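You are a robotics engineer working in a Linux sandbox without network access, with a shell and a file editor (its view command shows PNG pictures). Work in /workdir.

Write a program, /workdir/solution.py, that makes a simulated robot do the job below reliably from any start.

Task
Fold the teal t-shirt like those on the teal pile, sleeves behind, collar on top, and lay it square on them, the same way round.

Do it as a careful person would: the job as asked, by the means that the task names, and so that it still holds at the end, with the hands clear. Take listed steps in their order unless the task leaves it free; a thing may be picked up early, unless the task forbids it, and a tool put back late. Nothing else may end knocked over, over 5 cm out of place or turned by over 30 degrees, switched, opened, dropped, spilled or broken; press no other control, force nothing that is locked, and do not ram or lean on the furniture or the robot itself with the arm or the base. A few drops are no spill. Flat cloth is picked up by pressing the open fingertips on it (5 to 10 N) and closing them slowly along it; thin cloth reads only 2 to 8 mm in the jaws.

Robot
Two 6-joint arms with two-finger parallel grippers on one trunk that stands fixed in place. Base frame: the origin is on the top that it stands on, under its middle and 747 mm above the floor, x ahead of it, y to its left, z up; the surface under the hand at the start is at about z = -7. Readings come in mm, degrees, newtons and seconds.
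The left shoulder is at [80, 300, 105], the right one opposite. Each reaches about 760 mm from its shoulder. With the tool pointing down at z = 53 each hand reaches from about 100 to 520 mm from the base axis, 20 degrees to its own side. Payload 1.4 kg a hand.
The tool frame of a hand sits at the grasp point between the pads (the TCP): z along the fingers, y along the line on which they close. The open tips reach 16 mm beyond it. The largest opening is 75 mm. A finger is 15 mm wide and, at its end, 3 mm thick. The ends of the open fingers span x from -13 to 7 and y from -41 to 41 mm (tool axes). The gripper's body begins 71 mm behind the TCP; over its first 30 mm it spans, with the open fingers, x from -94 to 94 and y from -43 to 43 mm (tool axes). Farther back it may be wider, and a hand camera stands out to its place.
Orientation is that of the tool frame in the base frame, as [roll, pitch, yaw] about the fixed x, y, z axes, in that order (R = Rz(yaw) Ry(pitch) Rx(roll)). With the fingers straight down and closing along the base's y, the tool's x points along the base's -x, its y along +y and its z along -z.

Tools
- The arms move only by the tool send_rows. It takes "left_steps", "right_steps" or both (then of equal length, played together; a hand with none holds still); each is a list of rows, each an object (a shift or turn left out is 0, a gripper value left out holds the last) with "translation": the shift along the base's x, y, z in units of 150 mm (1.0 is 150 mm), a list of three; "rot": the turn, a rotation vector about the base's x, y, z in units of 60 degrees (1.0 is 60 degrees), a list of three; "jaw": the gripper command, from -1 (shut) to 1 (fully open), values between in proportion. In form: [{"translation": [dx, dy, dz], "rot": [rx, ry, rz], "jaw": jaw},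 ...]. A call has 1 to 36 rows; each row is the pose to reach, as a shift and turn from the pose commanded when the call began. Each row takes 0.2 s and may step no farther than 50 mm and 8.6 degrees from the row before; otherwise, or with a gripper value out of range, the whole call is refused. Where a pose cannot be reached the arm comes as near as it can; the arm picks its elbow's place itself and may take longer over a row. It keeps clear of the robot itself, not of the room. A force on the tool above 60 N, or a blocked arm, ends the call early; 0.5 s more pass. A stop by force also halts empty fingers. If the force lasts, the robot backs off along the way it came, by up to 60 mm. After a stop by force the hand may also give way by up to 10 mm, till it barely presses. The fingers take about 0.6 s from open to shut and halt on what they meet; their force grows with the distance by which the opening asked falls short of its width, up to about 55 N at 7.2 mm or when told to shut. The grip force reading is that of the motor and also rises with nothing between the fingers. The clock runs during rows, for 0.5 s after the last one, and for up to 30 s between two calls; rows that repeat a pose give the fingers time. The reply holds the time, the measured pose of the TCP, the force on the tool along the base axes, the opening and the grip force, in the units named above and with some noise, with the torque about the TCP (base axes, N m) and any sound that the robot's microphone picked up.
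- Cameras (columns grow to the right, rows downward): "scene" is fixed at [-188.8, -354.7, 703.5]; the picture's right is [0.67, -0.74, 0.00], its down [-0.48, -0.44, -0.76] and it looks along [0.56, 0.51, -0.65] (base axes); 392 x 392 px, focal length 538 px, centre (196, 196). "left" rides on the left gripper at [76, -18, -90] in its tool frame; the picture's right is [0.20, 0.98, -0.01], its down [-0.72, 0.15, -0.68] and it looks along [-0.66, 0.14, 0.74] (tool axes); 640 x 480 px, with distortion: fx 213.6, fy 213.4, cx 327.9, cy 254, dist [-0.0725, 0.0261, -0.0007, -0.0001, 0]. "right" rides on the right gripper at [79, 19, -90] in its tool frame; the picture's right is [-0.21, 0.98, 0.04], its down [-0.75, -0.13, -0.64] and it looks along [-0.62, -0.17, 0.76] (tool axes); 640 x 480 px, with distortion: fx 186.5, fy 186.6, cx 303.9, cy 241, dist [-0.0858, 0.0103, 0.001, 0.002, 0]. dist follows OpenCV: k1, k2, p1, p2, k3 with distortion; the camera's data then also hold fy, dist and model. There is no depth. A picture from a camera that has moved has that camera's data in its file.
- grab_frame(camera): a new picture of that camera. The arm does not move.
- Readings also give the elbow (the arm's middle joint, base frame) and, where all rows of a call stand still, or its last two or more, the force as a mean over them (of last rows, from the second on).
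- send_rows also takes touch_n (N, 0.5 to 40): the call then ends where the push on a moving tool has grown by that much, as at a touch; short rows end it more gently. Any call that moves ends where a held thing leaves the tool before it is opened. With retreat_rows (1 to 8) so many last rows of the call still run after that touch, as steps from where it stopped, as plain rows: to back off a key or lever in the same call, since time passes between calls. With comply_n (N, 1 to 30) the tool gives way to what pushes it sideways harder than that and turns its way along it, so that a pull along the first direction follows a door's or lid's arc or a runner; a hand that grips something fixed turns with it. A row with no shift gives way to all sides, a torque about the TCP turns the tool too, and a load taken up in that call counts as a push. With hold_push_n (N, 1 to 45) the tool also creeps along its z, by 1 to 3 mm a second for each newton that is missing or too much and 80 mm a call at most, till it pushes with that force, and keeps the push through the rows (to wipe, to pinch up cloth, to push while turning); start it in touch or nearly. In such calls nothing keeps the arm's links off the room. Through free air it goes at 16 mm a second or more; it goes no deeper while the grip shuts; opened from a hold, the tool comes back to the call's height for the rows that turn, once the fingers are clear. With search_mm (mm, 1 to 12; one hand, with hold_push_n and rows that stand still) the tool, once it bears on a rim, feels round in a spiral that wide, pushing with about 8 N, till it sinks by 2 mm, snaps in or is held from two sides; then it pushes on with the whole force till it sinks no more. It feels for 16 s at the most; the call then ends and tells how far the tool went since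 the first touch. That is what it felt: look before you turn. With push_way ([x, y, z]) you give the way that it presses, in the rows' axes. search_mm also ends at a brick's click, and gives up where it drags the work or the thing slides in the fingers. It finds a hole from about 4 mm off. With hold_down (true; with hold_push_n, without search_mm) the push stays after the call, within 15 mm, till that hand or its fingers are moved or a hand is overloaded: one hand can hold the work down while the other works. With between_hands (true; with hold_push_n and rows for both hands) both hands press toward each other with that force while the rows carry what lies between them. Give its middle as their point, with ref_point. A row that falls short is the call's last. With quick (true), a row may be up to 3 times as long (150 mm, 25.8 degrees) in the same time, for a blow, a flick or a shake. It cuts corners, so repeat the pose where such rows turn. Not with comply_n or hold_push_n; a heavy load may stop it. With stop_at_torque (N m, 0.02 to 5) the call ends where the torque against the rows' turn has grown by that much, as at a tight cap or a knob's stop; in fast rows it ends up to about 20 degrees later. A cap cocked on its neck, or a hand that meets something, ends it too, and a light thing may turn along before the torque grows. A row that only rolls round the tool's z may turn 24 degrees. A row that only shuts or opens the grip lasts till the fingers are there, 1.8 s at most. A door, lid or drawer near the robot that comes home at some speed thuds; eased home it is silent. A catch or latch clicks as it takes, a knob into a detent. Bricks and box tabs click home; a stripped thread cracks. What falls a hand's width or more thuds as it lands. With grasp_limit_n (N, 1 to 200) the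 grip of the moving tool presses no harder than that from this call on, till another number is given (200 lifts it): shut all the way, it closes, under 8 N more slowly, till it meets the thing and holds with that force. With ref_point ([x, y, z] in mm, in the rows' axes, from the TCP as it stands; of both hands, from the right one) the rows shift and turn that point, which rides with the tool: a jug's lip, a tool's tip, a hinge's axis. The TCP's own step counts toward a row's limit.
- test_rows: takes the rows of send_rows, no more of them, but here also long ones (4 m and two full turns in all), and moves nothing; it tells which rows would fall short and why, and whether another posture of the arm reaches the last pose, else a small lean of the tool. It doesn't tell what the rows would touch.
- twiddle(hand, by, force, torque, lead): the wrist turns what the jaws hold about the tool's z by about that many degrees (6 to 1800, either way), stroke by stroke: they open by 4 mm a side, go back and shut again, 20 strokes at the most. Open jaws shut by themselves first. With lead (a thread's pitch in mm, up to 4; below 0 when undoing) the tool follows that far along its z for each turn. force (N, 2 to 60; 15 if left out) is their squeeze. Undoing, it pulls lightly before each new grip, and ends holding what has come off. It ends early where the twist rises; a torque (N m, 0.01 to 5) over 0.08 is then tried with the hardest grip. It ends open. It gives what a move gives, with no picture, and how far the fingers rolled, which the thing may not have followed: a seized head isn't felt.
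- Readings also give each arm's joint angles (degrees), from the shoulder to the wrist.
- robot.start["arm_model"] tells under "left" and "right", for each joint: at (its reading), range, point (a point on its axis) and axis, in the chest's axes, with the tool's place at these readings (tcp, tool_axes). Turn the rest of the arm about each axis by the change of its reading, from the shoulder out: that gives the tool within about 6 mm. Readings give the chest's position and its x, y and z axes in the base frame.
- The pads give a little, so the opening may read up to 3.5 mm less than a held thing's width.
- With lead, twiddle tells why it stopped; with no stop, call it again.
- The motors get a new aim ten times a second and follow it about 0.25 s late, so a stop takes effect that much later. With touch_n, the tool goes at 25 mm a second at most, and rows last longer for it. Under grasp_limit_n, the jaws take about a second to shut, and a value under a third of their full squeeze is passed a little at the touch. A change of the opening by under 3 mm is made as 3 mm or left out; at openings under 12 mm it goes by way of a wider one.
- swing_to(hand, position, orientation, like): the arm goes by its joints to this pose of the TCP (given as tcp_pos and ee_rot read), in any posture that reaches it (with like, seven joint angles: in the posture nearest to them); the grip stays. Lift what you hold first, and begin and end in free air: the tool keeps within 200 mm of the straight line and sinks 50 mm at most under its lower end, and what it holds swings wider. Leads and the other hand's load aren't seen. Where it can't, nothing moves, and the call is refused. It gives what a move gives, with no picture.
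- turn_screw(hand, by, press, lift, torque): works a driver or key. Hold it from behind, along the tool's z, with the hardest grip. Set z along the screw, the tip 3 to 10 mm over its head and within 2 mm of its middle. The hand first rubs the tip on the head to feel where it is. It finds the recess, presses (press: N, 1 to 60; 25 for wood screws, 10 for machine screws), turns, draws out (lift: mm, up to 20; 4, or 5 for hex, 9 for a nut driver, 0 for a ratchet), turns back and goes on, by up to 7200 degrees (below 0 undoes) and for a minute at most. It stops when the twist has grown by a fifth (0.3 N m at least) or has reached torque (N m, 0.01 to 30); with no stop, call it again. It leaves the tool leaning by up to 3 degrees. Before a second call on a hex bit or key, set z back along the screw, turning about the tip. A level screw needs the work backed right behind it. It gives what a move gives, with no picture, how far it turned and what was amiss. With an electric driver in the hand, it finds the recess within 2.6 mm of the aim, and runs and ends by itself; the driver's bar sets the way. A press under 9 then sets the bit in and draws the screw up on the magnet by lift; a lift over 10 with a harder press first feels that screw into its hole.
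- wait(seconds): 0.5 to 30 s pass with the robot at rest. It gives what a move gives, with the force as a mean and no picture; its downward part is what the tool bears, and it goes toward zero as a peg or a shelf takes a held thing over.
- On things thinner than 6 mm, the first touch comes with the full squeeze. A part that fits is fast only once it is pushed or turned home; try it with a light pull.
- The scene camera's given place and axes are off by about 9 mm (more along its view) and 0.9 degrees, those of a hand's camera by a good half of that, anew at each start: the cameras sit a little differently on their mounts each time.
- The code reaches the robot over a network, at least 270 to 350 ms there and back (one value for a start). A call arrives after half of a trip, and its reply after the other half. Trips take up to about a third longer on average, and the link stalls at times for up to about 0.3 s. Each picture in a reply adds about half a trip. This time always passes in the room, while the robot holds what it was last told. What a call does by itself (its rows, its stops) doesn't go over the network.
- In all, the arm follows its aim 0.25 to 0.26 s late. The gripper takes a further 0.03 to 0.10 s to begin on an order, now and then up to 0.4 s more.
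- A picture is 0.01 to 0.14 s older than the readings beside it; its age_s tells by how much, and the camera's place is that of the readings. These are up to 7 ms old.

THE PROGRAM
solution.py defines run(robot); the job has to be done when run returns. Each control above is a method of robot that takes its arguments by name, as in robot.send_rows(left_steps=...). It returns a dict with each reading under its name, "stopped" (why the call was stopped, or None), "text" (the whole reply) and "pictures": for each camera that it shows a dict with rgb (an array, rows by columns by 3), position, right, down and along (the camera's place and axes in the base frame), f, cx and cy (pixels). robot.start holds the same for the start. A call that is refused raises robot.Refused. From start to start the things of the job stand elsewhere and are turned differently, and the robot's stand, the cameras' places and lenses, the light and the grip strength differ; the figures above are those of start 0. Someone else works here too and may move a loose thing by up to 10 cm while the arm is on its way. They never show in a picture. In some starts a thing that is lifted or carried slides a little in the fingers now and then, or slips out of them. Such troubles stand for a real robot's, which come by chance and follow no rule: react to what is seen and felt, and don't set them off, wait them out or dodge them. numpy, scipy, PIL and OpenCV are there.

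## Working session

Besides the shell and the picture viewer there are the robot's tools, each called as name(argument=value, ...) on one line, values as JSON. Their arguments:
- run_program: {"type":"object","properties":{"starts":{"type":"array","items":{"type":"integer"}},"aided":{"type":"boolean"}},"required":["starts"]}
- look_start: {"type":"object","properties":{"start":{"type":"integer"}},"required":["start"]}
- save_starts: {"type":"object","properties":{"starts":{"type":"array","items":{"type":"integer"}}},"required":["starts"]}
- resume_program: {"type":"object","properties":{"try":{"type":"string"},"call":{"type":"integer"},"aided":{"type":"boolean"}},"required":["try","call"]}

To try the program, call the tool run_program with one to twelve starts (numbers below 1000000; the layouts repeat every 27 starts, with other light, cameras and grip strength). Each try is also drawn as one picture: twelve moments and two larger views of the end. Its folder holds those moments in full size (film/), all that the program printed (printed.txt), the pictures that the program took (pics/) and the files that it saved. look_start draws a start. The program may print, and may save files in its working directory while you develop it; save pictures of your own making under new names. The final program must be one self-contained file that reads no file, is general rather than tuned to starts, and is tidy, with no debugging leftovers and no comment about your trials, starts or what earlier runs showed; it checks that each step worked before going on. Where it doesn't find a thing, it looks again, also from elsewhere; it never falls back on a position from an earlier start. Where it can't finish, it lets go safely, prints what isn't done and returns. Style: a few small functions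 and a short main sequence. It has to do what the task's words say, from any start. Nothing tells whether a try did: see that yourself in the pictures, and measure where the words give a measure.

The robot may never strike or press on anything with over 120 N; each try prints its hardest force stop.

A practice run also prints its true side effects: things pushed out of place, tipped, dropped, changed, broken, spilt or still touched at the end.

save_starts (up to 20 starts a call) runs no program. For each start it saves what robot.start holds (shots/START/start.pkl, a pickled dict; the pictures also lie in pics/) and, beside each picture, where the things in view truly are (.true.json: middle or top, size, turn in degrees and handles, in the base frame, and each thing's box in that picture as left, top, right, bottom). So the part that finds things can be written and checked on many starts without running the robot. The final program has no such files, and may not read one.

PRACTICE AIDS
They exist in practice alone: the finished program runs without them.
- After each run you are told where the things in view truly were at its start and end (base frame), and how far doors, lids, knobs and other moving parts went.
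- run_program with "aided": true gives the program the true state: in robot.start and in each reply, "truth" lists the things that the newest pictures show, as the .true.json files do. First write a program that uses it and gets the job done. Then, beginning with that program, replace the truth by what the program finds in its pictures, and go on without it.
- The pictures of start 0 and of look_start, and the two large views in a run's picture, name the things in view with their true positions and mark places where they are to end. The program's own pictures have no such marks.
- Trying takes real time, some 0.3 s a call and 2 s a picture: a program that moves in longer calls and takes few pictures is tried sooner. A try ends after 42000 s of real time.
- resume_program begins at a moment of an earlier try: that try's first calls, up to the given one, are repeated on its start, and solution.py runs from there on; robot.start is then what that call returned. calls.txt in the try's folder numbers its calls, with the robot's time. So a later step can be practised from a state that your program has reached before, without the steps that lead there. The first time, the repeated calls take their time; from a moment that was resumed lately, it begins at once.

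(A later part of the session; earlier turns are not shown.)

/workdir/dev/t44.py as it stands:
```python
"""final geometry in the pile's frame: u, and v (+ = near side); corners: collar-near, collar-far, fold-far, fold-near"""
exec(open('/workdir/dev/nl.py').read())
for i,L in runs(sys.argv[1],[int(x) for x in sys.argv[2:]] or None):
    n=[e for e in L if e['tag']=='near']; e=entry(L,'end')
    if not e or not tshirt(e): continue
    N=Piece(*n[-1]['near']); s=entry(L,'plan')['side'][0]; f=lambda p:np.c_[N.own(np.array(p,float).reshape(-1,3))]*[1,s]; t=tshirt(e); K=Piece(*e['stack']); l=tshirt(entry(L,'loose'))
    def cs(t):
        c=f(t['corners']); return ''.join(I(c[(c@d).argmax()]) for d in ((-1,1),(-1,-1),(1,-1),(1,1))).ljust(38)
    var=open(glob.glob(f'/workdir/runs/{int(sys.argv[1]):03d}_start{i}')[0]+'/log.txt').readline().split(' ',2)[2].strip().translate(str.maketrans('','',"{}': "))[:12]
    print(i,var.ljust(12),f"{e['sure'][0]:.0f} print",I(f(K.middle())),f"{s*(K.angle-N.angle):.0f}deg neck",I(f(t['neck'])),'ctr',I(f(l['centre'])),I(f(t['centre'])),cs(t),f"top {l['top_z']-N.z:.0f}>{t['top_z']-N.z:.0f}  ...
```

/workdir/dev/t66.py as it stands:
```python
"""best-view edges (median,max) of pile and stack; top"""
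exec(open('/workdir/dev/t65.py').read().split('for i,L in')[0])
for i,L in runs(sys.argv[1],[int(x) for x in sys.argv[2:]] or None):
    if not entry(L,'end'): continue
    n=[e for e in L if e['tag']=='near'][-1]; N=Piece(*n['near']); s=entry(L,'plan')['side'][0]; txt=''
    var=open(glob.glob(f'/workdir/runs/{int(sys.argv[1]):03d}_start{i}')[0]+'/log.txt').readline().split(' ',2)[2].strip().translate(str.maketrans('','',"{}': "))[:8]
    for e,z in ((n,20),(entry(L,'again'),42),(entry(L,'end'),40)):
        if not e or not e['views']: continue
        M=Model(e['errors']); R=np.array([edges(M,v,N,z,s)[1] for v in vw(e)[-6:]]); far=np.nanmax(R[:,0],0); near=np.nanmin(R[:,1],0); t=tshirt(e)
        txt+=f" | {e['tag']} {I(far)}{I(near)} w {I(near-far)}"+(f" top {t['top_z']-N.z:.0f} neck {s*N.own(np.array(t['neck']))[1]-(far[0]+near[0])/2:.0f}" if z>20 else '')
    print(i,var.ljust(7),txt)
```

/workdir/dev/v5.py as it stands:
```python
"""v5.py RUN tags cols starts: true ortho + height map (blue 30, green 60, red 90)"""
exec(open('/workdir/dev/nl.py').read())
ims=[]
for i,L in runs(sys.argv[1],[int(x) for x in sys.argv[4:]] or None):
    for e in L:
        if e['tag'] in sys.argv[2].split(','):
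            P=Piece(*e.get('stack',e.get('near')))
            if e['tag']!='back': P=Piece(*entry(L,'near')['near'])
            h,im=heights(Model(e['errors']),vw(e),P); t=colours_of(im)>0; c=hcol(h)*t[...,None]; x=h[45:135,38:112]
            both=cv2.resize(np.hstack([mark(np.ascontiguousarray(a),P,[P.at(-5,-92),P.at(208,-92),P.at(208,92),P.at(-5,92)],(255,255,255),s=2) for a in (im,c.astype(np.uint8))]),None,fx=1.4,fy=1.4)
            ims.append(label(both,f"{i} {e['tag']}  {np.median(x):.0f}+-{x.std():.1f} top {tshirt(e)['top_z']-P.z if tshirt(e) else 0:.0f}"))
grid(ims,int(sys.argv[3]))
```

run_program(starts=[2000,2003,2006,2008,2011,2014,2015,2016,2017,2021,2023,2024], aided=true)

```text
start 2000: the program ran to its end; ended at 314 s after 133 calls; force stops 0; side effects: none; picture: runs/035_start2000/film.png
truly, at the start (base frame, mm): teal t-shirt middle [339.0, -9.0, -6.0], its own corners (two of the hem, then the upper outer ends) [[562.0, -186.0, -6.0], [579.0, 146.0, -6.0], [237.0, 249.0, -5.0], [212.0, -255.0, -5.0]], the middle of its top edge [137.0, 1.0, -6.0], 100% lying open; folded teal t-shirt middle [423.0, 336.0, 22.0]; folded teal t-shirt middle [429.0, 329.0, 2.0]
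truly, at the end (base frame, mm): teal t-shirt middle [435.0, 339.0, 33.0], its own corners (two of the hem, then the upper outer ends) [[352.0, 343.0, 25.0], [372.0, 361.0, 34.0], [420.0, 277.0, 30.0], [413.0, 362.0, 22.0]], the middle of its top edge [325.0, 345.0, 31.0], 26% lying open; folded teal t-shirt middle [428.0, 341.0, 14.0]; folded teal t-shirt middle [435.0, 338.0, -1.0]

start 2003: the program ran to its end; ended at 287 s after 121 calls; force stops 0; side effects: none; picture: runs/035_start2003/film.png
truly, at the start (base frame, mm): teal t-shirt middle [296.0, 12.0, 1.0], its own corners (two of the hem, then the upper outer ends) [[388.0, -260.0, 0.0], [364.0, 16.0, 14.0], [365.0, 281.0, -1.0], [59.0, -120.0, 0.0]], the middle of its top edge [142.0, 134.0, 0.0], 96% lying open; folded teal t-shirt middle [593.0, 213.0, 28.0]; folded teal t-shirt middle [593.0, 205.0, 8.0]
truly, at the end (base frame, mm): teal t-shirt middle [579.0, 203.0, 37.0], its own corners (two of the hem, then the upper outer ends) [[494.0, 264.0, 33.0], [525.0, 279.0, 32.0], [538.0, 187.0, 28.0], [601.0, 254.0, 36.0]], the middle of its top edge [496.0, 269.0, 38.0], 26% lying open; folded teal t-shirt middle [584.0, 206.0, 20.0]; folded teal t-shirt middle [588.0, 198.0, 5.0]

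start 2006: the program ran to its end; ended at 308 s after 135 calls; force stops 0; side effects: none; picture: runs/035_start2006/film.png
truly, at the start (base frame, mm): teal t-shirt middle [317.0, 21.0, -4.0], its own corners (two of the hem, then the upper outer ends) [[573.0, -106.0, -5.0], [518.0, 223.0, -4.0], [163.0, 251.0, -3.0], [245.0, -247.0, -3.0]], the middle of its top edge [117.0, -12.0, -5.0], 100% lying open; folded teal t-shirt middle [429.0, 405.0, 24.0]; folded teal t-shirt middle [435.0, 399.0, 4.0]
truly, at the end (base frame, mm): teal t-shirt middle [435.0, 408.0, 34.0], its own corners (two of the hem, then the upper outer ends) [[352.0, 398.0, 26.0], [327.0, 392.0, 30.0], [421.0, 341.0, 32.0], [403.0, 442.0, 23.0]], the middle of its top edge [323.0, 400.0, 37.0], 27% lying open; folded teal t-shirt middle [427.0, 408.0, 15.0]; folded teal t-shirt middle [434.0, 406.0, 1.0]

start 2008: the program ran to its end; ended at 324 s after 136 calls; force stops 0; side effects: none; picture: runs/035_start2008/film.png
truly, at the start (base frame, mm): teal t-shirt middle [323.0, -27.0, -1.0], its own corners (two of the hem, then the upper outer ends) [[576.0, -159.0, -1.0], [529.0, 171.0, -1.0], [174.0, 207.0, 0.0], [247.0, -292.0, -1.0]], the middle of its top edge [123.0, -56.0, -1.0], 100% lying open; folded teal t-shirt middle [394.0, 439.0, 27.0]; folded teal t-shirt middle [398.0, 432.0, 7.0]
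truly, at the end (base frame, mm): teal t-shirt middle [410.0, 444.0, 36.0], its own corners (two of the hem, then the upper outer ends) [[320.0, 453.0, 31.0], [309.0, 460.0, 33.0], [387.0, 390.0, 36.0], [377.0, 486.0, 27.0]], the middle of its top edge [301.0, 459.0, 44.0], 27% lying open; folded teal t-shirt middle [406.0, 450.0, 18.0]; folded teal t-shirt middle [412.0, 446.0, 4.0]

start 2011: the program ran to its end; ended at 322 s after 133 calls; force stops 0; side effects: none; picture: runs/035_start2011/film.png
truly, at the start (base frame, mm): teal t-shirt middle [301.0, -10.0, 1.0], its own corners (two of the hem, then the upper outer ends) [[543.0, -157.0, 0.0], [515.0, 175.0, 0.0], [187.0, 121.0, 10.0], [200.0, -266.0, 0.0]], the middle of its top edge [103.0, -18.0, 0.0], 100% lying open; folded teal t-shirt middle [395.0, 347.0, 28.0]; folded teal t-shirt middle [401.0, 341.0, 8.0]
truly, at the end (base frame, mm): teal t-shirt middle [401.0, 364.0, 39.0], its own corners (two of the hem, then the upper outer ends) [[304.0, 352.0, 32.0], [298.0, 354.0, 36.0], [388.0, 309.0, 37.0], [359.0, 383.0, 34.0]], the middle of its top edge [294.0, 358.0, 44.0], 25% lying open; folded teal t-shirt middle [397.0, 363.0, 20.0]; folded teal t-shirt middle [404.0, 360.0, 5.0]

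start 2014: the program ran to its end; ended at 223 s after 100 calls; force stops 0; side effects: none; picture: runs/035_start2014/film.png
truly, at the start (base frame, mm): teal t-shirt middle [482.0, -331.0, -4.0], its own corners (two of the hem, then the upper outer ends) [[746.0, -223.0, -5.0], [464.0, -47.0, -4.0], [208.0, -294.0, -3.0], [635.0, -562.0, -4.0]], the middle of its top edge [375.0, -503.0, -5.0], 100% lying open; folded teal t-shirt middle [253.0, 39.0, 23.0]; folded teal t-shirt middle [261.0, 41.0, 3.0]
truly, at the end (base frame, mm): teal t-shirt middle [256.0, 52.0, 33.0], its own corners (two of the hem, then the upper outer ends) [[184.0, -15.0, 24.0], [184.0, 2.0, 30.0], [290.0, 1.0, 32.0], [238.0, 84.0, 22.0]], the middle of its top edge [201.0, -41.0, 38.0], 26% lying open; folded teal t-shirt middle [251.0, 40.0, 15.0]; folded teal t-shirt middle [260.0, 42.0, 1.0]

start 2015: the program ran to its end; ended at 375 s after 158 calls; force stops 0; side effects: none; picture: runs/035_start2015/film.png
truly, at the start (base frame, mm): teal t-shirt middle [301.0, -37.0, 0.0], its own corners (two of the hem, then the upper outer ends) [[526.0, -213.0, -1.0], [540.0, 120.0, 0.0], [197.0, 219.0, 0.0], [177.0, -285.0, 0.0]], the middle of its top edge [99.0, -29.0, -1.0], 100% lying open; folded teal t-shirt middle [463.0, 273.0, 27.0]; folded teal t-shirt middle [469.0, 267.0, 7.0]
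truly, at the end (base frame, mm): teal t-shirt middle [460.0, 288.0, 37.0], its own corners (two of the hem, then the upper outer ends) [[379.0, 292.0, 28.0], [346.0, 295.0, 33.0], [437.0, 227.0, 36.0], [430.0, 330.0, 26.0]], the middle of its top edge [347.0, 289.0, 38.0], 27% lying open; folded teal t-shirt middle [451.0, 290.0, 19.0]; folded teal t-shirt middle [459.0, 285.0, 4.0]

start 2016: the program ran to its end; ended at 326 s after 133 calls; force stops 0; side effects: none; picture: runs/035_start2016/film.png
truly, at the start (base frame, mm): teal t-shirt middle [360.0, 69.0, -1.0], its own corners (two of the hem, then the upper outer ends) [[601.0, -85.0, -3.0], [578.0, 247.0, -2.0], [226.0, 306.0, -3.0], [294.0, -104.0, 13.0]], the middle of its top edge [157.0, 51.0, -3.0], 99% lying open; folded teal t-shirt middle [466.0, 358.0, 26.0]; folded teal t-shirt middle [472.0, 353.0, 6.0]
truly, at the end (base frame, mm): teal t-shirt middle [483.0, 351.0, 36.0], its own corners (two of the hem, then the upper outer ends) [[397.0, 353.0, 27.0], [369.0, 359.0, 28.0], [458.0, 287.0, 36.0], [442.0, 389.0, 25.0]], the middle of its top edge [372.0, 340.0, 31.0], 26% lying open; folded teal t-shirt middle [473.0, 355.0, 17.0]; folded teal t-shirt middle [482.0, 352.0, 3.0]

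start 2017: the program ran to its end; ended at 308 s after 132 calls; force stops 0; side effects: none; picture: runs/035_start2017/film.png
truly, at the start (base frame, mm): teal t-shirt middle [327.0, -19.0, 0.0], its own corners (two of the hem, then the upper outer ends) [[558.0, -187.0, 0.0], [560.0, 146.0, 0.0], [214.0, 234.0, 1.0], [211.0, -270.0, 1.0]], the middle of its top edge [125.0, -18.0, 0.0], 100% lying open; folded teal t-shirt middle [375.0, 420.0, 28.0]; folded teal t-shirt middle [372.0, 412.0, 8.0]
truly, at the end (base frame, mm): teal t-shirt middle [361.0, 415.0, 38.0], its own corners (two of the hem, then the upper outer ends) [[292.0, 504.0, 35.0], [311.0, 476.0, 31.0], [318.0, 384.0, 27.0], [379.0, 483.0, 37.0]], the middle of its top edge [296.0, 506.0, 41.0], 27% lying open; folded teal t-shirt middle [363.0, 424.0, 20.0]; folded teal t-shirt middle [361.0, 418.0, 5.0]

start 2021: the program ran to its end; ended at 317 s after 134 calls; force stops 0; side effects: none; picture: runs/035_start2021/film.png
truly, at the start (base frame, mm): teal t-shirt middle [324.0, -53.0, -4.0], its own corners (two of the hem, then the upper outer ends) [[555.0, -221.0, -4.0], [556.0, 112.0, -4.0], [210.0, 199.0, -3.0], [209.0, -305.0, -4.0]], the middle of its top edge [121.0, -52.0, -4.0], 100% lying open; folded teal t-shirt middle [454.0, 400.0, 24.0]; folded teal t-shirt middle [459.0, 393.0, 4.0]
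truly, at the end (base frame, mm): teal t-shirt middle [476.0, 407.0, 36.0], its own corners (two of the hem, then the upper outer ends) [[388.0, 415.0, 30.0], [378.0, 410.0, 31.0], [461.0, 350.0, 38.0], [430.0, 406.0, 23.0]], the middle of its top edge [363.0, 423.0, 36.0], 27% lying open; folded teal t-shirt middle [466.0, 412.0, 17.0]; folded teal t-shirt middle [473.0, 408.0, 1.0]

start 2023: the program ran to its end; ended at 269 s after 121 calls; force stops 0; side effects: none; picture: runs/035_start2023/film.png
truly, at the start (base frame, mm): teal t-shirt middle [303.0, 36.0, -3.0], its own corners (two of the hem, then the upper outer ends) [[555.0, -98.0, -4.0], [453.0, 133.0, 5.0], [160.0, 274.0, -4.0], [222.0, -226.0, -4.0]], the middle of its top edge [103.0, 13.0, -4.0], 100% lying open; folded teal t-shirt middle [366.0, 373.0, 24.0]; folded teal t-shirt middle [374.0, 369.0, 4.0]
truly, at the end (base frame, mm): teal t-shirt middle [350.0, 373.0, 34.0], its own corners (two of the hem, then the upper outer ends) [[263.0, 356.0, 29.0], [270.0, 379.0, 25.0], [361.0, 312.0, 32.0], [313.0, 407.0, 23.0]], the middle of its top edge [246.0, 358.0, 34.0], 26% lying open; folded teal t-shirt middle [347.0, 372.0, 16.0]; folded teal t-shirt middle [356.0, 371.0, 1.0]

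start 2024: the program ran to its end; ended at 284 s after 122 calls; force stops 0; side effects: none; picture: runs/035_start2024/film.png
truly, at the start (base frame, mm): teal t-shirt middle [284.0, -21.0, -1.0], its own corners (two of the hem, then the upper outer ends) [[516.0, -187.0, -2.0], [516.0, 146.0, -1.0], [170.0, 231.0, -1.0], [170.0, -274.0, -1.0]], the middle of its top edge [82.0, -21.0, -2.0], 100% lying open; folded teal t-shirt middle [408.0, 431.0, 26.0]; folded teal t-shirt middle [416.0, 434.0, 6.0]
truly, at the end (base frame, mm): teal t-shirt middle [411.0, 447.0, 37.0], its own corners (two of the hem, then the upper outer ends) [[358.0, 386.0, 27.0], [350.0, 365.0, 32.0], [463.0, 403.0, 36.0], [363.0, 451.0, 25.0]], the middle of its top edge [364.0, 351.0, 38.0], 25% lying open; folded teal t-shirt middle [406.0, 441.0, 18.0]; folded teal t-shirt middle [415.0, 445.0, 4.0]
```

```bash
cd /workdir/dev && export OMP_NUM_THREADS=1; (python3 v5.py 35 end 3 & python3 t44.py 35 | cut -c1-5,19-; python3 t66.py 35; wait); grep -H '!!' ../runs/035_*/log.txt | cut -c9-190; python3 t53.py 35; cat t53.py
```

```text
2000 98 print (103,16) -2deg neck (0,21) ctr (109,7) (110,4) (11,99)(6,-77)(204,-75)(212,89)        top 77>60 z 41 open 0.27 pile (104,6) hems (29,17)(50,34)(88,-55)(90,29)
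2003 96 print (100,9) -3deg neck (-13,25) ctr (96,9) (95,8) (-6,102)(-14,-70)(190,-81)(190,94)     top 73>58 z 39 open 0.28 pile (97,-0) hems (-10,35)(4,-4)(80,49)(73,-45)
2006 98 print (106,16) 0deg neck (1,9) ctr (110,1) (111,-2) (5,87)(14,-91)(209,-81)(208,78)        top 77>59 z 37 open 0.27 pile (101,-0) hems (28,4)(2,1)(86,-65)(84,38)
2008 98 print (106,9) 1deg neck (0,22) ctr (111,15) (111,13) (9,102)(3,-74)(211,-67)(203,106)       top 80>58 z 40 open 0.28 pile (107,17) hems (20,15)(2,27)(90,-41)(75,53)
2011 94 print (103,19) 0deg neck (-1,13) ctr (105,9) (105,6) (-1,89)(-1,-70)(200,-68)(201,84)       top 72>61 z 35 open 0.25 pile (102,4) hems (9,7)(2,9)(85,-48)(66,30)
2014 95 print (114,6) 0deg neck (5,1) ctr (111,10) (113,6) (-12,75)(-7,-65)(207,-78)(204,89)      top 80>55 z 37 open 0.26 pile (100,4) hems (17,30)(31,39)(88,-50)(130,38)
2015 99 print (107,7) 0deg neck (-1,8) ctr (110,5) (111,1) (-5,85)(10,-92)(212,-84)(208,87)       top 78>54 z 38 open 0.28 pile (100,3) hems (32,8)(-3,16)(84,-59)(85,44)
2016 98 print (108,11) 1deg neck (-3,14) ctr (108,9) (110,7) (1,96)(1,-66)(210,-75)(206,90)         top 78>57 z 41 open 0.27 pile (101,8) hems (24,20)(-0,32)(76,-52)(75,47)
2017 98 print (106,7) 0deg neck (-0,6) ctr (111,2) (112,2) (-4,85)(10,-78)(210,-85)(206,80)       top 78>58 z 40 open 0.28 pile (105,-6) hems (0,10)(32,10)(114,56)(65,-50)
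2021 96 print (107,14) 1deg neck (-1,11) ctr (111,1) (112,-1) (6,90)(16,-90)(209,-74)(210,88)        top 79>62 z 40 open 0.27 pile (101,4) hems (23,5)(15,-2)(98,-59)(66,-3)
2023 87 print (102,5) -0deg neck (2,12) ctr (105,-1) (105,-3) (4,83)(-11,-81)(193,-87)(206,72)       top 70>57 z 38 open 0.26 pile (101,-4) hems (15,4)(31,26)(99,-65)(80,41)
2024 95 print (110,12) 1deg neck (0,13) ctr (105,13) (107,9) (-16,81)(11,-74)(208,-62)(194,93)      top 76>59 z 40 open 0.25 pile (97,12) hems (30,33)(5,35)(87,-56)(91,55)
2000 None     | near (-86,-88)(88,93) w (174,182) | end (-86,-88)(96,100) w (181,188) top 60 neck 16
2003 None     | near (-94,-102)(82,84) w (177,186) | end (-96,-96)(96,101) w (192,198) top 58 neck 24
2006 None     | near (-87,-88)(86,93) w (174,182) | end (-86,-88)(96,98) w (182,187) top 59 neck 4
2008 None     | near (-84,-86)(88,96) w (173,183) | end (-94,-97)(100,101) w (194,198) top 58 neck 19
2011 None     | near (-86,-86)(84,92) w (170,179) | end (-76,-81)(94,96) w (170,177) top 61 neck 5
2014 None     | again (-82,-83)(84,87) w (166,171) top 6 neck -398 | end (-84,-90)(100,104) w (184,194) top 55 neck -6
2015 None     | near (-88,-90)(88,94) w (175,184) | end (-90,-94)(96,98) w (185,191) top 54 neck 5
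2016 None     | near (-88,-90)(86,94) w (174,183) | end (-88,-93)(94,96) w (181,190) top 57 neck 11
2017 None     | near (-96,-104)(88,92) w (185,195) | end (-92,-94)(96,98) w (187,192) top 58 neck 4
2021 None     | near (-86,-88)(88,94) w (173,182) | end (-84,-90)(96,96) w (179,186) top 62 neck 5
2023 None     | near (-86,-86)(88,94) w (173,181) | end (-84,-86)(96,98) w (179,185) top 57 neck 6
2024 None     | near (-88,-88)(92,95) w (179,184) | end (-80,-82)(94,98) w (175,180) top 59 neck 6
2000 (7,-2) 60 0.27 > (7,-2) 62 0.26      | 176@6,-85>193+14,-58 | 50@-39,-26>55+9,-15 | left (10,11)
2003 (-3,-8) 58 0.28 > (-2,-6) 62 0.26    | 243@49,-2>234-2,2 | left (12,4)
2006 (9,-2) 59 0.27 > (8,-1) 59 0.27      | 239@2,-78>260+8,-65 | 42@-49,-12>36+8,-7 | left (8,6)
2008 (3,-4) 58 0.28 > (-2,-2) 57 0.27     | 265@-2,-102>298+12,-75 | 68@-39,-27>77+11,-16 | left (16,11)
2011 (4,2) 61 0.25 > (4,0) 61 0.25        | 184@14,-77>215+11,-51 | 50@-58,-26>54+18,-13 | left (17,12)
2015 (11,-3) 54 0.28 > (9,-3) 57 0.27     | 111@-22,-78>140+39,-32 | 89@-78,-46>104+20,-19 | 36@-162,-26>53+29,-16 | 27@103,-10>51+6,-5 | left (24,5)
2016 (9,-1) 57 0.27 > (9,-6) 60 0.26      | 226@-25,-79>265+7,-59 | 50@-103,-20>58+11,-15 | left (13,6)
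2017 (6,-8) 58 0.28 > (6,-7) 64 0.27      | 241@157,-7>222+4,12 | 26@108,-19>27+21,-5 | left (10,14)
2021 (11,-5) 62 0.27 > (10,-5) 63 0.27    | 238@-5,-90>268+11,-66 | 56@-56,-24>60+19,-13 | left (20,11)
2023 (4,1) 57 0.26 > (3,0) 57 0.26        | 208@20,-63>222+4,-68 | left (20,5)
2024 (10,-2) 59 0.25 > (7,-2) 60 0.25     | 265@2,-14>275+0,-11 | left (11,2)
"""push back: effect on the top shirt, and commanded vs achieved"""
exec(open('/workdir/dev/nl.py').read())
for R in sys.argv[1:]:
  for i,L in runs(R):
    E=[e for e in L if e['tag'] in('end','back')]
    if len(E)<2: continue
    o=[]
    for e in (E[0],E[-1]):
        K=Piece(*e['stack']); t=tshirt(e); P=tpiles(e)
        o.append(I(np.ravel(K.own(np.array(t['centre'])))-np.ravel(K.own(np.array(P[0]['centre']))))+f" {t['top_z']-K.z:.0f} {t['lies_open']:.2f}" if t and P else '-')
    pile=Piece(*[e for e in L if e['tag']=='near'][-1]['near']); home=Piece(*entry(L,'plan')['pile']); S=[Piece(*e['stack']) for e in E]
    home=S[0].moved(home.at(*pile.own(S[0].middle())),S[0].angle+home.angle-pile.angle); m=[]
    for a,b in zip(S,S[1:]):
        w=home.middle()-a.middle(); g=b.middle()-a.middle()
        m.append(f"{np.linalg.norm(w):.0f}@{wrapped(bearing(w)-a.angle):.0f},{home.angle-a.angle:.0f}>{np.linalg.norm(g):.0f}{wrapped(bearing(g)-bearing(w)):+.0f},{b.angle-a.angle:.0f}")
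    print(i,' > '.join(o).ljust(36),'|',' | '.join(m),'| left',I(S[-1].offset(home)))
```

View /workdir/dev/m.png

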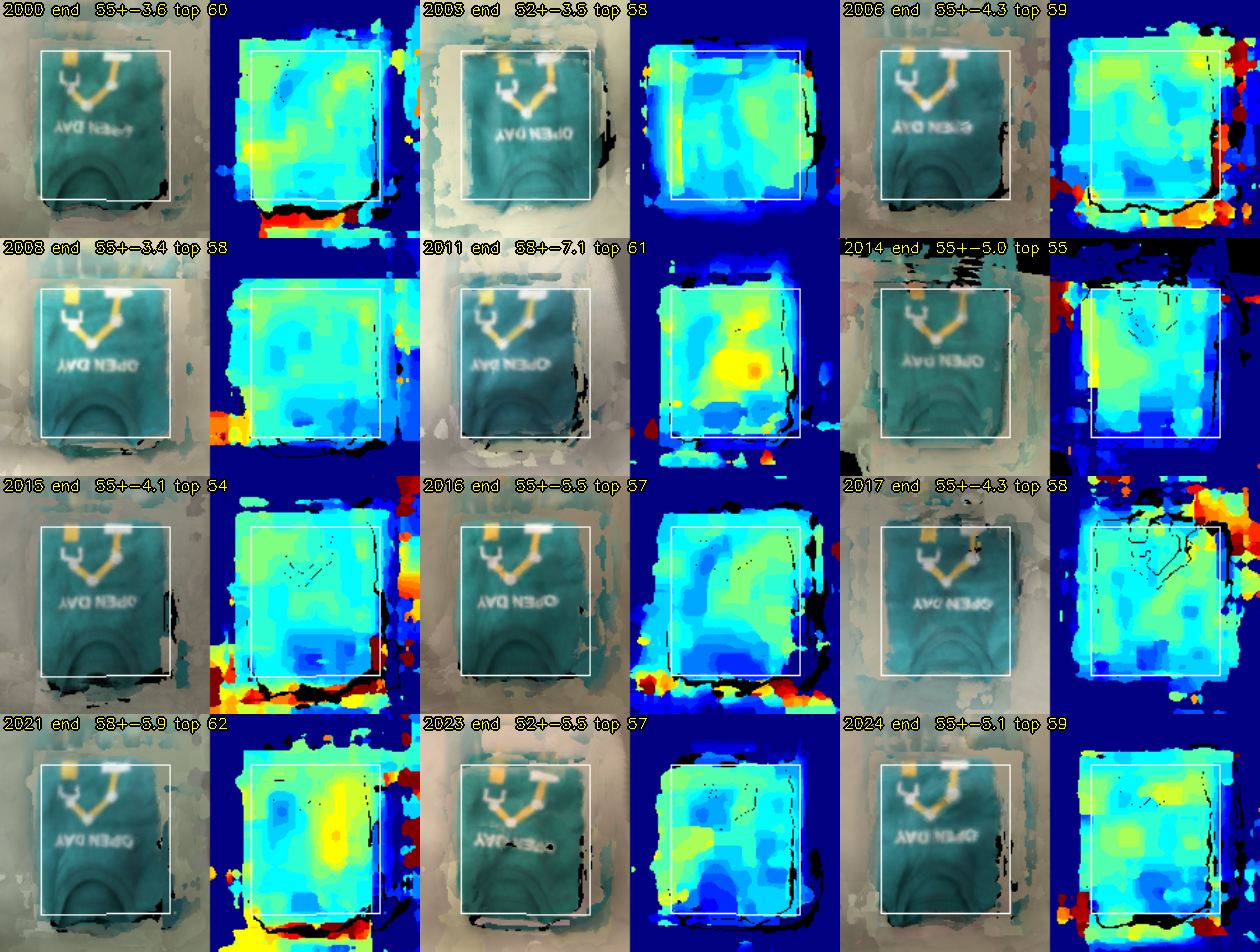

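```bash
cd /workdir && wc -l dev/a1.py dev/a2.py dev/a3.py && cat dev/a1.py
```

```text
  296 dev/a1.py
  287 dev/a2.py
  301 dev/a3.py
  884 total
"""Fold the teal t-shirt like those on the pile and lay it square on them (mm, degrees, newtons)."""
import re
from collections import namedtuple
from contextlib import suppress
from itertools import islice, product

import cv2
import numpy as np
from scipy import ndimage
from scipy.optimize import least_squares, minimize
from scipy.spatial.transform import Rotation

# ---------------------------------------------------------------- the arms

HANDS = ('left', 'right')
SIDE = {'left': 1, 'right': -1}
UP = np.array([0.0, 0.0, 1.0])
TIP = 14.0                                                  # from the TCP to where the fingers touch
LOWEST = np.tile([-143, -82, 38, -82, 20, -112], 2)         # joint ranges, less a margin
HIGHEST = np.tile([168, 112, 156, 82, 160, 112], 2)
PLAY = np.tile([0.3, 0.85, 1.0, 1.0, 1.05, 1.15], 2)        # how far friction holds each joint back
GAIN = np.tile([80, 80, 80, 10, 10, 10.0], 2)               # joint stiffness, N m a radian
LINKS = [(2, [20, 0, 105]), (1, [0, 0, 264]), (1, [-60, 0, 245]),       # each joint's axis and the link after it
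         (1, [0, 0, 73.9]), (0, [0, 0, 0]), (2, [44, 0, 166.3])]
HULL = [(1, [0, 0, 20], [10, 0, 232], 46), (2, [-46, -30, 23], [-46, 30, 23], 57),      # link, from, to, radius
        (2, [-55, 0, 24], [-64, 0, 253], 42), (3, [19, 0, -7], [-58, 0, 69], 42),
        (5, [0, 0, 0], [-20, 0, 100], 37), (5, [34, 0, 52], [130, 17, 66], 18), (5, [29, 0, 98], [30, 0, 160], 35)]
RADII = np.repeat([radius for *_, radius in HULL], 5)
STAND = np.vstack([np.linspace(a, b, 8) for a, b in [                   # balls round the mast and the arms' feet
    ([-25, 0, 0, 78], [-20, 0, 130, 32]), ([-20, 0, 130, 28], [-100, 0, 480, 40]),
    ([65, 210, 20, 35], [65, 390, 20, 35]), ([65, -210, 20, 35], [65, -390, 20, 35]),
    ([60, 300, 0, 50], [75, 290, 110, 55]), ([60, -300, 0, 50], [75, -290, 110, 55])]])
HOME = np.array([-25, 10, 97, 80, 33, 58.0])                # out of the way, camera looking down
# A place for a point so far ahead on the tool's axis, the line along which the jaws close, the tool's tilt about
# that line, and the length of cloth that stands out of the jaws and is to stay in place however the hand leans.
Goal = namedtuple('Goal', 'place line tilt trail ahead', defaults=[0, 0, TIP])


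class Trouble(Exception):
    """A step did not work."""


def unit(v):
    return v / np.linalg.norm(v, axis=-1, keepdims=True)


def heading(degrees, rise=0):
    a, b = np.radians([degrees, rise])
    return np.array([np.cos(a) * np.cos(b), np.sin(a) * np.cos(b), np.sin(b)])


def bearing(way):
    return np.degrees(np.arctan2(way[1], way[0]))


def wrapped(degrees):
    return (degrees + 180) % 360 - 180


def turned(vectors):
    return Rotation.from_rotvec(vectors, degrees=True).as_matrix()


def foot(hand):
    return np.array([60.0, 300.0 * SIDE[hand], 0.0])


def joints(hands):
    return np.repeat([hand in hands for hand in HANDS], 6)


def lifted(goals, mm):
    return {hand: goal._replace(place=goal.place + mm * UP) for hand, goal in goals.items()}


def blend(a, b, part):
    a = a._replace(line=a.line * np.sign(a.line @ b.line), tilt=b.tilt)
    place, line, tilt, trail, _ = (start + part * (end - start) for start, end in zip(a, b))
    return Goal(place, unit(line), tilt, trail)


def apart(a, b):
    return np.sqrt(abs((a * a).sum(-1)[..., None] + (b * b).sum(-1)[..., None, :] - 2 * a @ np.swapaxes(b, -1, -2)))


def crowding(balls):
    """By how much each ball is too near the other arm, the robot's stand, its own upper arm or the table."""
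    room = [(apart(balls['left'], balls['right']) - RADII).min(-1) - RADII]
    for b in balls.values():
        room += [(apart(b[:, 5:], STAND[:, :3]) - STAND[:, 3]).min(-1) - RADII[5:],
                 apart(b[:, 25:], b[:, :5]).min(-1) - RADII[0] - RADII[25:], b[:, :30, 2] - RADII[:30] + 25]
    return np.maximum(35 - np.hstack(room), 0)


def shortfall(tcp, axes, place, line, tilt, trail, ahead):
    """How far rows of tool poses are from a goal; how the jaws slant counts most near the table."""
    across, (x, y, z) = unit(np.cross(line, UP)), axes.transpose(2, 0, 1)
    askew = np.c_[np.arctan2(y @ across, -x @ across), z @ across - tilt]
    return [tcp + ahead * z + trail * np.cross(y - line, across) - place,
            4 * (z - np.cross(line, across) - tilt * across),
            (9 if ahead == TIP else 3) * np.arctan(3 * askew),
            np.interp(place[2] + ahead, (85, 165), (40, 2)) * (y - line)[:, 2:]]


class Model:
    """The arms' geometry. Each has errors: of its six joints, its foot's place, its camera's place and turn."""

    def __init__(self, errors=np.zeros((2, 15)), pile=np.zeros((1, 3))):
        self.errors, self.pile = dict(zip(HANDS, errors)), pile

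    def minding(self, pile):
        return Model(self.errors.values(), np.array([pile.at(*spot) for spot in product((30, 105, 180), (-60, 0, 60))]))

    def chain(self, hand, Q):
        """A hand's TCP and tool axes, and the balls that wrap its arm, at a posture or at rows of postures."""
        s, error = -SIDE[hand], self.errors[hand]
        angles = (Q[..., joints([hand])] + error[:6] - [0, 0, 0, 0, 90, 0]) * [s, 1, 1, 1, s, s]
        place, axes, links = foot(hand) + error[6:9], np.eye(3), []
        for (axis, link), angle in zip(LINKS, np.moveaxis(angles, -1, 0)):
            axes = axes @ turned(np.multiply.outer(angle, np.eye(3)[axis]))
            links.append((place[..., None, :], np.swapaxes(axes * [1, s, 1], -1, -2)))
            place = place + axes @ link
        balls = [links[k][0] + np.linspace(a, b, 5) @ links[k][1] for k, a, b, _ in HULL]
        return place, axes, np.concatenate(balls, -2)

    def tip(self, hand, Q):
        tcp, axes, _ = self.chain(hand, Q)
        return tcp + TIP * axes[..., 2]

    def goal(self, hand, Q):
        return Goal(self.tip(hand, Q), self.chain(hand, Q)[1][:, 1])

    def misfit(self, Q, goals, before):
        """Residuals of rows of both arms' joint angles: goals missed, ranges passed and things come too near."""
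        parts, balls = [0.01 * (Q - before), 2 * (Q - np.clip(Q, LOWEST, HIGHEST))], {}
        ends = [goal.place for goal in goals.values()]
        cloth = np.vstack([np.linspace(ends[0], ends[-1], 6) - drop * UP for drop in (0, 50, 100, 150)])
        for hand in HANDS:
            tcp, axes, balls[hand] = self.chain(hand, Q)
            if hand in goals:
                parts += shortfall(tcp, axes, *goals[hand])
                parts += [0.3 * np.maximum(RADII[10:30] + room - apart(balls[hand][:, 10:30], points).min(-1), 0)
                          for points, room in ((cloth, 55), (self.pile, 60))]
        return np.hstack(parts + [np.interp(crowding(balls), (0, 17, 200), (0, 5, 200))])

    def posture(self, goals, before, rounds=12):
        """Joint angles of both arms, near those before and with no wrist flipped, that meet the goals; their cost."""
        goals = {hand: goal if self.chain(hand, before)[1][:, 0] @ np.cross(UP, goal.line) > 0 else
                 goal._replace(line=-goal.line, tilt=-goal.tilt) for hand, goal in goals.items()}
        Q, free = before, np.eye(12)[joints(goals)]
        for _ in range(rounds):
            r = self.misfit(np.vstack([Q, Q + 0.05 * free]), goals, before)
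            J = (r[1:] - r[0]) / 0.05
            steps = [np.linalg.solve(J @ J.T + damp * np.eye(len(J)), -J @ r[0]) for damp in (0.003, 0.03, 0.3, 3, 30)]
            steps = np.vstack(steps + [0.3 * steps[0], 0.3 * steps[2], 0 * steps[0]])
            trials = Q + steps / np.maximum(abs(steps).max(1, keepdims=True) / 25, 1) @ free
            costs = (self.misfit(trials, goals, before) ** 2).sum(1)
            Q = trials[costs.argmin()]
            if costs[-1] - costs.min() < 0.02:
                break
        return Q, costs.min()

    def best_posture(self, stations):
        """The posture at the first of the stations from which the arms get through all of them best, and the cost."""
        options = []
        for rolls in product(*[rolls_for(hand, goal) for hand, goal in stations[0].items()]):
            way = [self.posture(stations[0], first_guess(stations[0], rolls), 60)]
            for goals in stations[1:]:
                way.append(self.posture(goals, way[-1][0], 30))
            options.append((way[0][0], sum(cost for _, cost in way)))
        return min(options, key=lambda option: option[1])


def rolls_for(hand, goal):
    """The wrist rolls that about give the goal's line."""
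    roll = SIDE[hand] * (bearing(goal.line) - bearing(goal.place - foot(hand)) - 90) % 180
    return [0.8 * option for option in (roll, roll - 180) if abs(option) < 150]


def first_guess(goals, rolls):
    guess = {hand: HOME for hand in HANDS}
    for (hand, goal), roll in zip(goals.items(), rolls):
        way = goal.place - foot(hand)
        far = np.hypot(*way[:2]) / 500
        guess[hand] = [-SIDE[hand] * bearing(way), 70 * far - 30, 150 - 80 * far, 55, 90, roll]
    return np.hstack([guess[hand] for hand in HANDS])


def strides(a, b, mm, degrees):
    """Into how many rows the way between two postures has to be cut."""
    need = 1
    for hand in HANDS:
        tcp, axes, _ = Model().chain(hand, np.linspace(a, b, 7))
        turns = Rotation.from_matrix(axes[1:] @ axes[:-1].transpose(0, 2, 1)).magnitude()
        need = max(need, 6 * np.linalg.norm(np.diff(tcp, axis=0), axis=1).max() / mm,
                   6 * np.degrees(turns.max()) / degrees)
    return int(np.ceil(need))


def as_steps(start, rows):
    """The arguments of send_rows for rows of twelve joint angles and two openings, short of half a turn."""
    steps, count = {}, len(rows)
    for hand, openings in zip(HANDS, rows[:, 12:].T):
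        tcp, axes, _ = Model().chain(hand, np.vstack([start, rows[:, :12]]))
        turns = Rotation.from_matrix(axes[1:] @ axes[0].T).as_rotvec(degrees=True)
        count = min(count, np.cumprod(np.linalg.norm(turns, axis=1) < 165).sum())
        steps[hand] = [{'translation': shift.tolist(), 'rot': turn.tolist(), 'jaw': min(jaw / 37.5 - 1, 1)}
                       for shift, turn, jaw in zip((tcp[1:] - tcp[0]) / 150, turns / 60, openings.tolist())]
    return {hand + '_steps': steps[hand][:count] for hand in HANDS}


class Arms:
    """Queues joint paths for both arms and plays them, making up for friction and sag."""

    def __init__(self, robot):
        self.robot, self.reading, self.model, self.queue = robot, robot.start, Model(), []
        self.jaws = {hand: self.gap(hand) for hand in HANDS}
        self.push = dict.fromkeys(HANDS, 0)
        self.aim, self.sent, self.slack = self.angles(), self.angles(), np.zeros(12)

    def angles(self):
        return np.hstack([np.delete(self.reading[hand + '_joint angles'], 2) for hand in HANDS])

    def gap(self, hand):
        return self.reading[hand + '_finger_gap']

    def lean(self):
        """The joint offsets that make the fingertips press down as hard as asked."""
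        probes = self.aim + np.vstack([np.zeros(12), 0.1 * np.eye(12)])
        work = sum(self.model.tip(hand, probes)[:, 2] * newtons for hand, newtons in self.push.items()) / 1000
        return -np.degrees((work[1:] - work[0]) / np.radians(0.1) / GAIN)

    def step(self, Q, pace=40):
        for aim in np.linspace(self.aim, Q, strides(self.aim, Q, pace, 7) + 1)[1:]:
            self.slack = np.clip(self.slack + np.clip(2 * (aim - self.aim), -1, 1), -PLAY, PLAY)
            self.aim = aim
            order = np.clip(aim + self.slack + self.lean(), LOWEST - 2.5, HIGHEST + 2.5)
            self.queue.append(np.r_[order, [self.jaws[hand] for hand in HANDS]])

    def grip(self, hands, opening):
        self.jaws.update(dict.fromkeys(hands, opening))
        self.step(self.aim)

    def press(self, hands, newtons):
        self.push.update(dict.fromkeys(hands, newtons))
        self.step(self.aim)

    def ease(self):
        self.push = dict.fromkeys(HANDS, 0)

    def travel(self, Q):
        """To a posture through free air: straight, arm after arm or with the arms swung apart, as is safest."""
        def risk(stops):
            way = np.vstack([np.linspace(a, b, 20)[1:] for a, b in zip([self.aim] + stops, stops)])
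            balls = {hand: self.model.chain(hand, way)[2] for hand in HANDS}
            lowest = min(self.model.tip(hand, way)[:, 2].min() for hand in HANDS)
            return crowding(balls).max(0).sum() + 3 * max(95 - lowest, 0) + 3 * len(stops)

        swing = np.tile([25, 0, 0, 0, 0, 0], 2)
        routes = [[Q], [self.aim - swing, Q - swing, Q]]
        routes += [[np.where(joints([hand]), Q, self.aim), Q] for hand in HANDS]
        for stop in min(routes, key=risk):
            self.step(stop)

    def follow(self, stations, pace=25, here=None):
        """The fingertips go straight from station to station, so many mm a row."""
        here = here or {hand: self.model.goal(hand, self.aim) for hand in HANDS}
        for goals in stations:
            count = int(max(np.linalg.norm(goals[hand].place - here[hand].place) for hand in goals) / pace) + 1
            for part in np.arange(1, count + 1) / count:
                between = {hand: blend(here[hand], goal, part) for hand, goal in goals.items()}
                self.step(self.model.posture(between, self.aim)[0], 1.3 * pace)
            here = goals

    def go(self, rest=0):
        """Plays the queue, then so many rows at rest. A row that falls short is passed over."""
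        orders, self.queue = self.queue + self.queue[-1:] * rest, []
        while orders:
            cuts = [np.linspace(np.r_[a[:12], b[12:]], b, strides(a[:12], b[:12], 48, 8.3) + 1)[1:]
                    for a, b in zip([self.sent] + orders, orders)]
            rows = np.vstack(cuts)
            steps = as_steps(self.sent, rows[:36])
            self.reading, done = self.robot.send_rows(**steps), len(steps['left_steps'])
            self.sent = rows[done - 1, :12]
            if self.reading['stopped']:
                self.aim = self.sent = self.angles()
                raise Trouble('a move was stopped: ' + self.reading['stopped'])
            short = re.search(r'out of reach.*?row (\d+)', self.reading['text'])
            if short:
                self.sent, done = self.angles() + self.slack + self.lean(), max(int(short[1]), len(cuts[0]))
            orders = list(rows[done:])

    def settle(self, rest=1):
        """Comes to rest and takes what the arms then lack into account from here on."""
        self.go(rest)
        self.sent = self.angles() + self.slack
```

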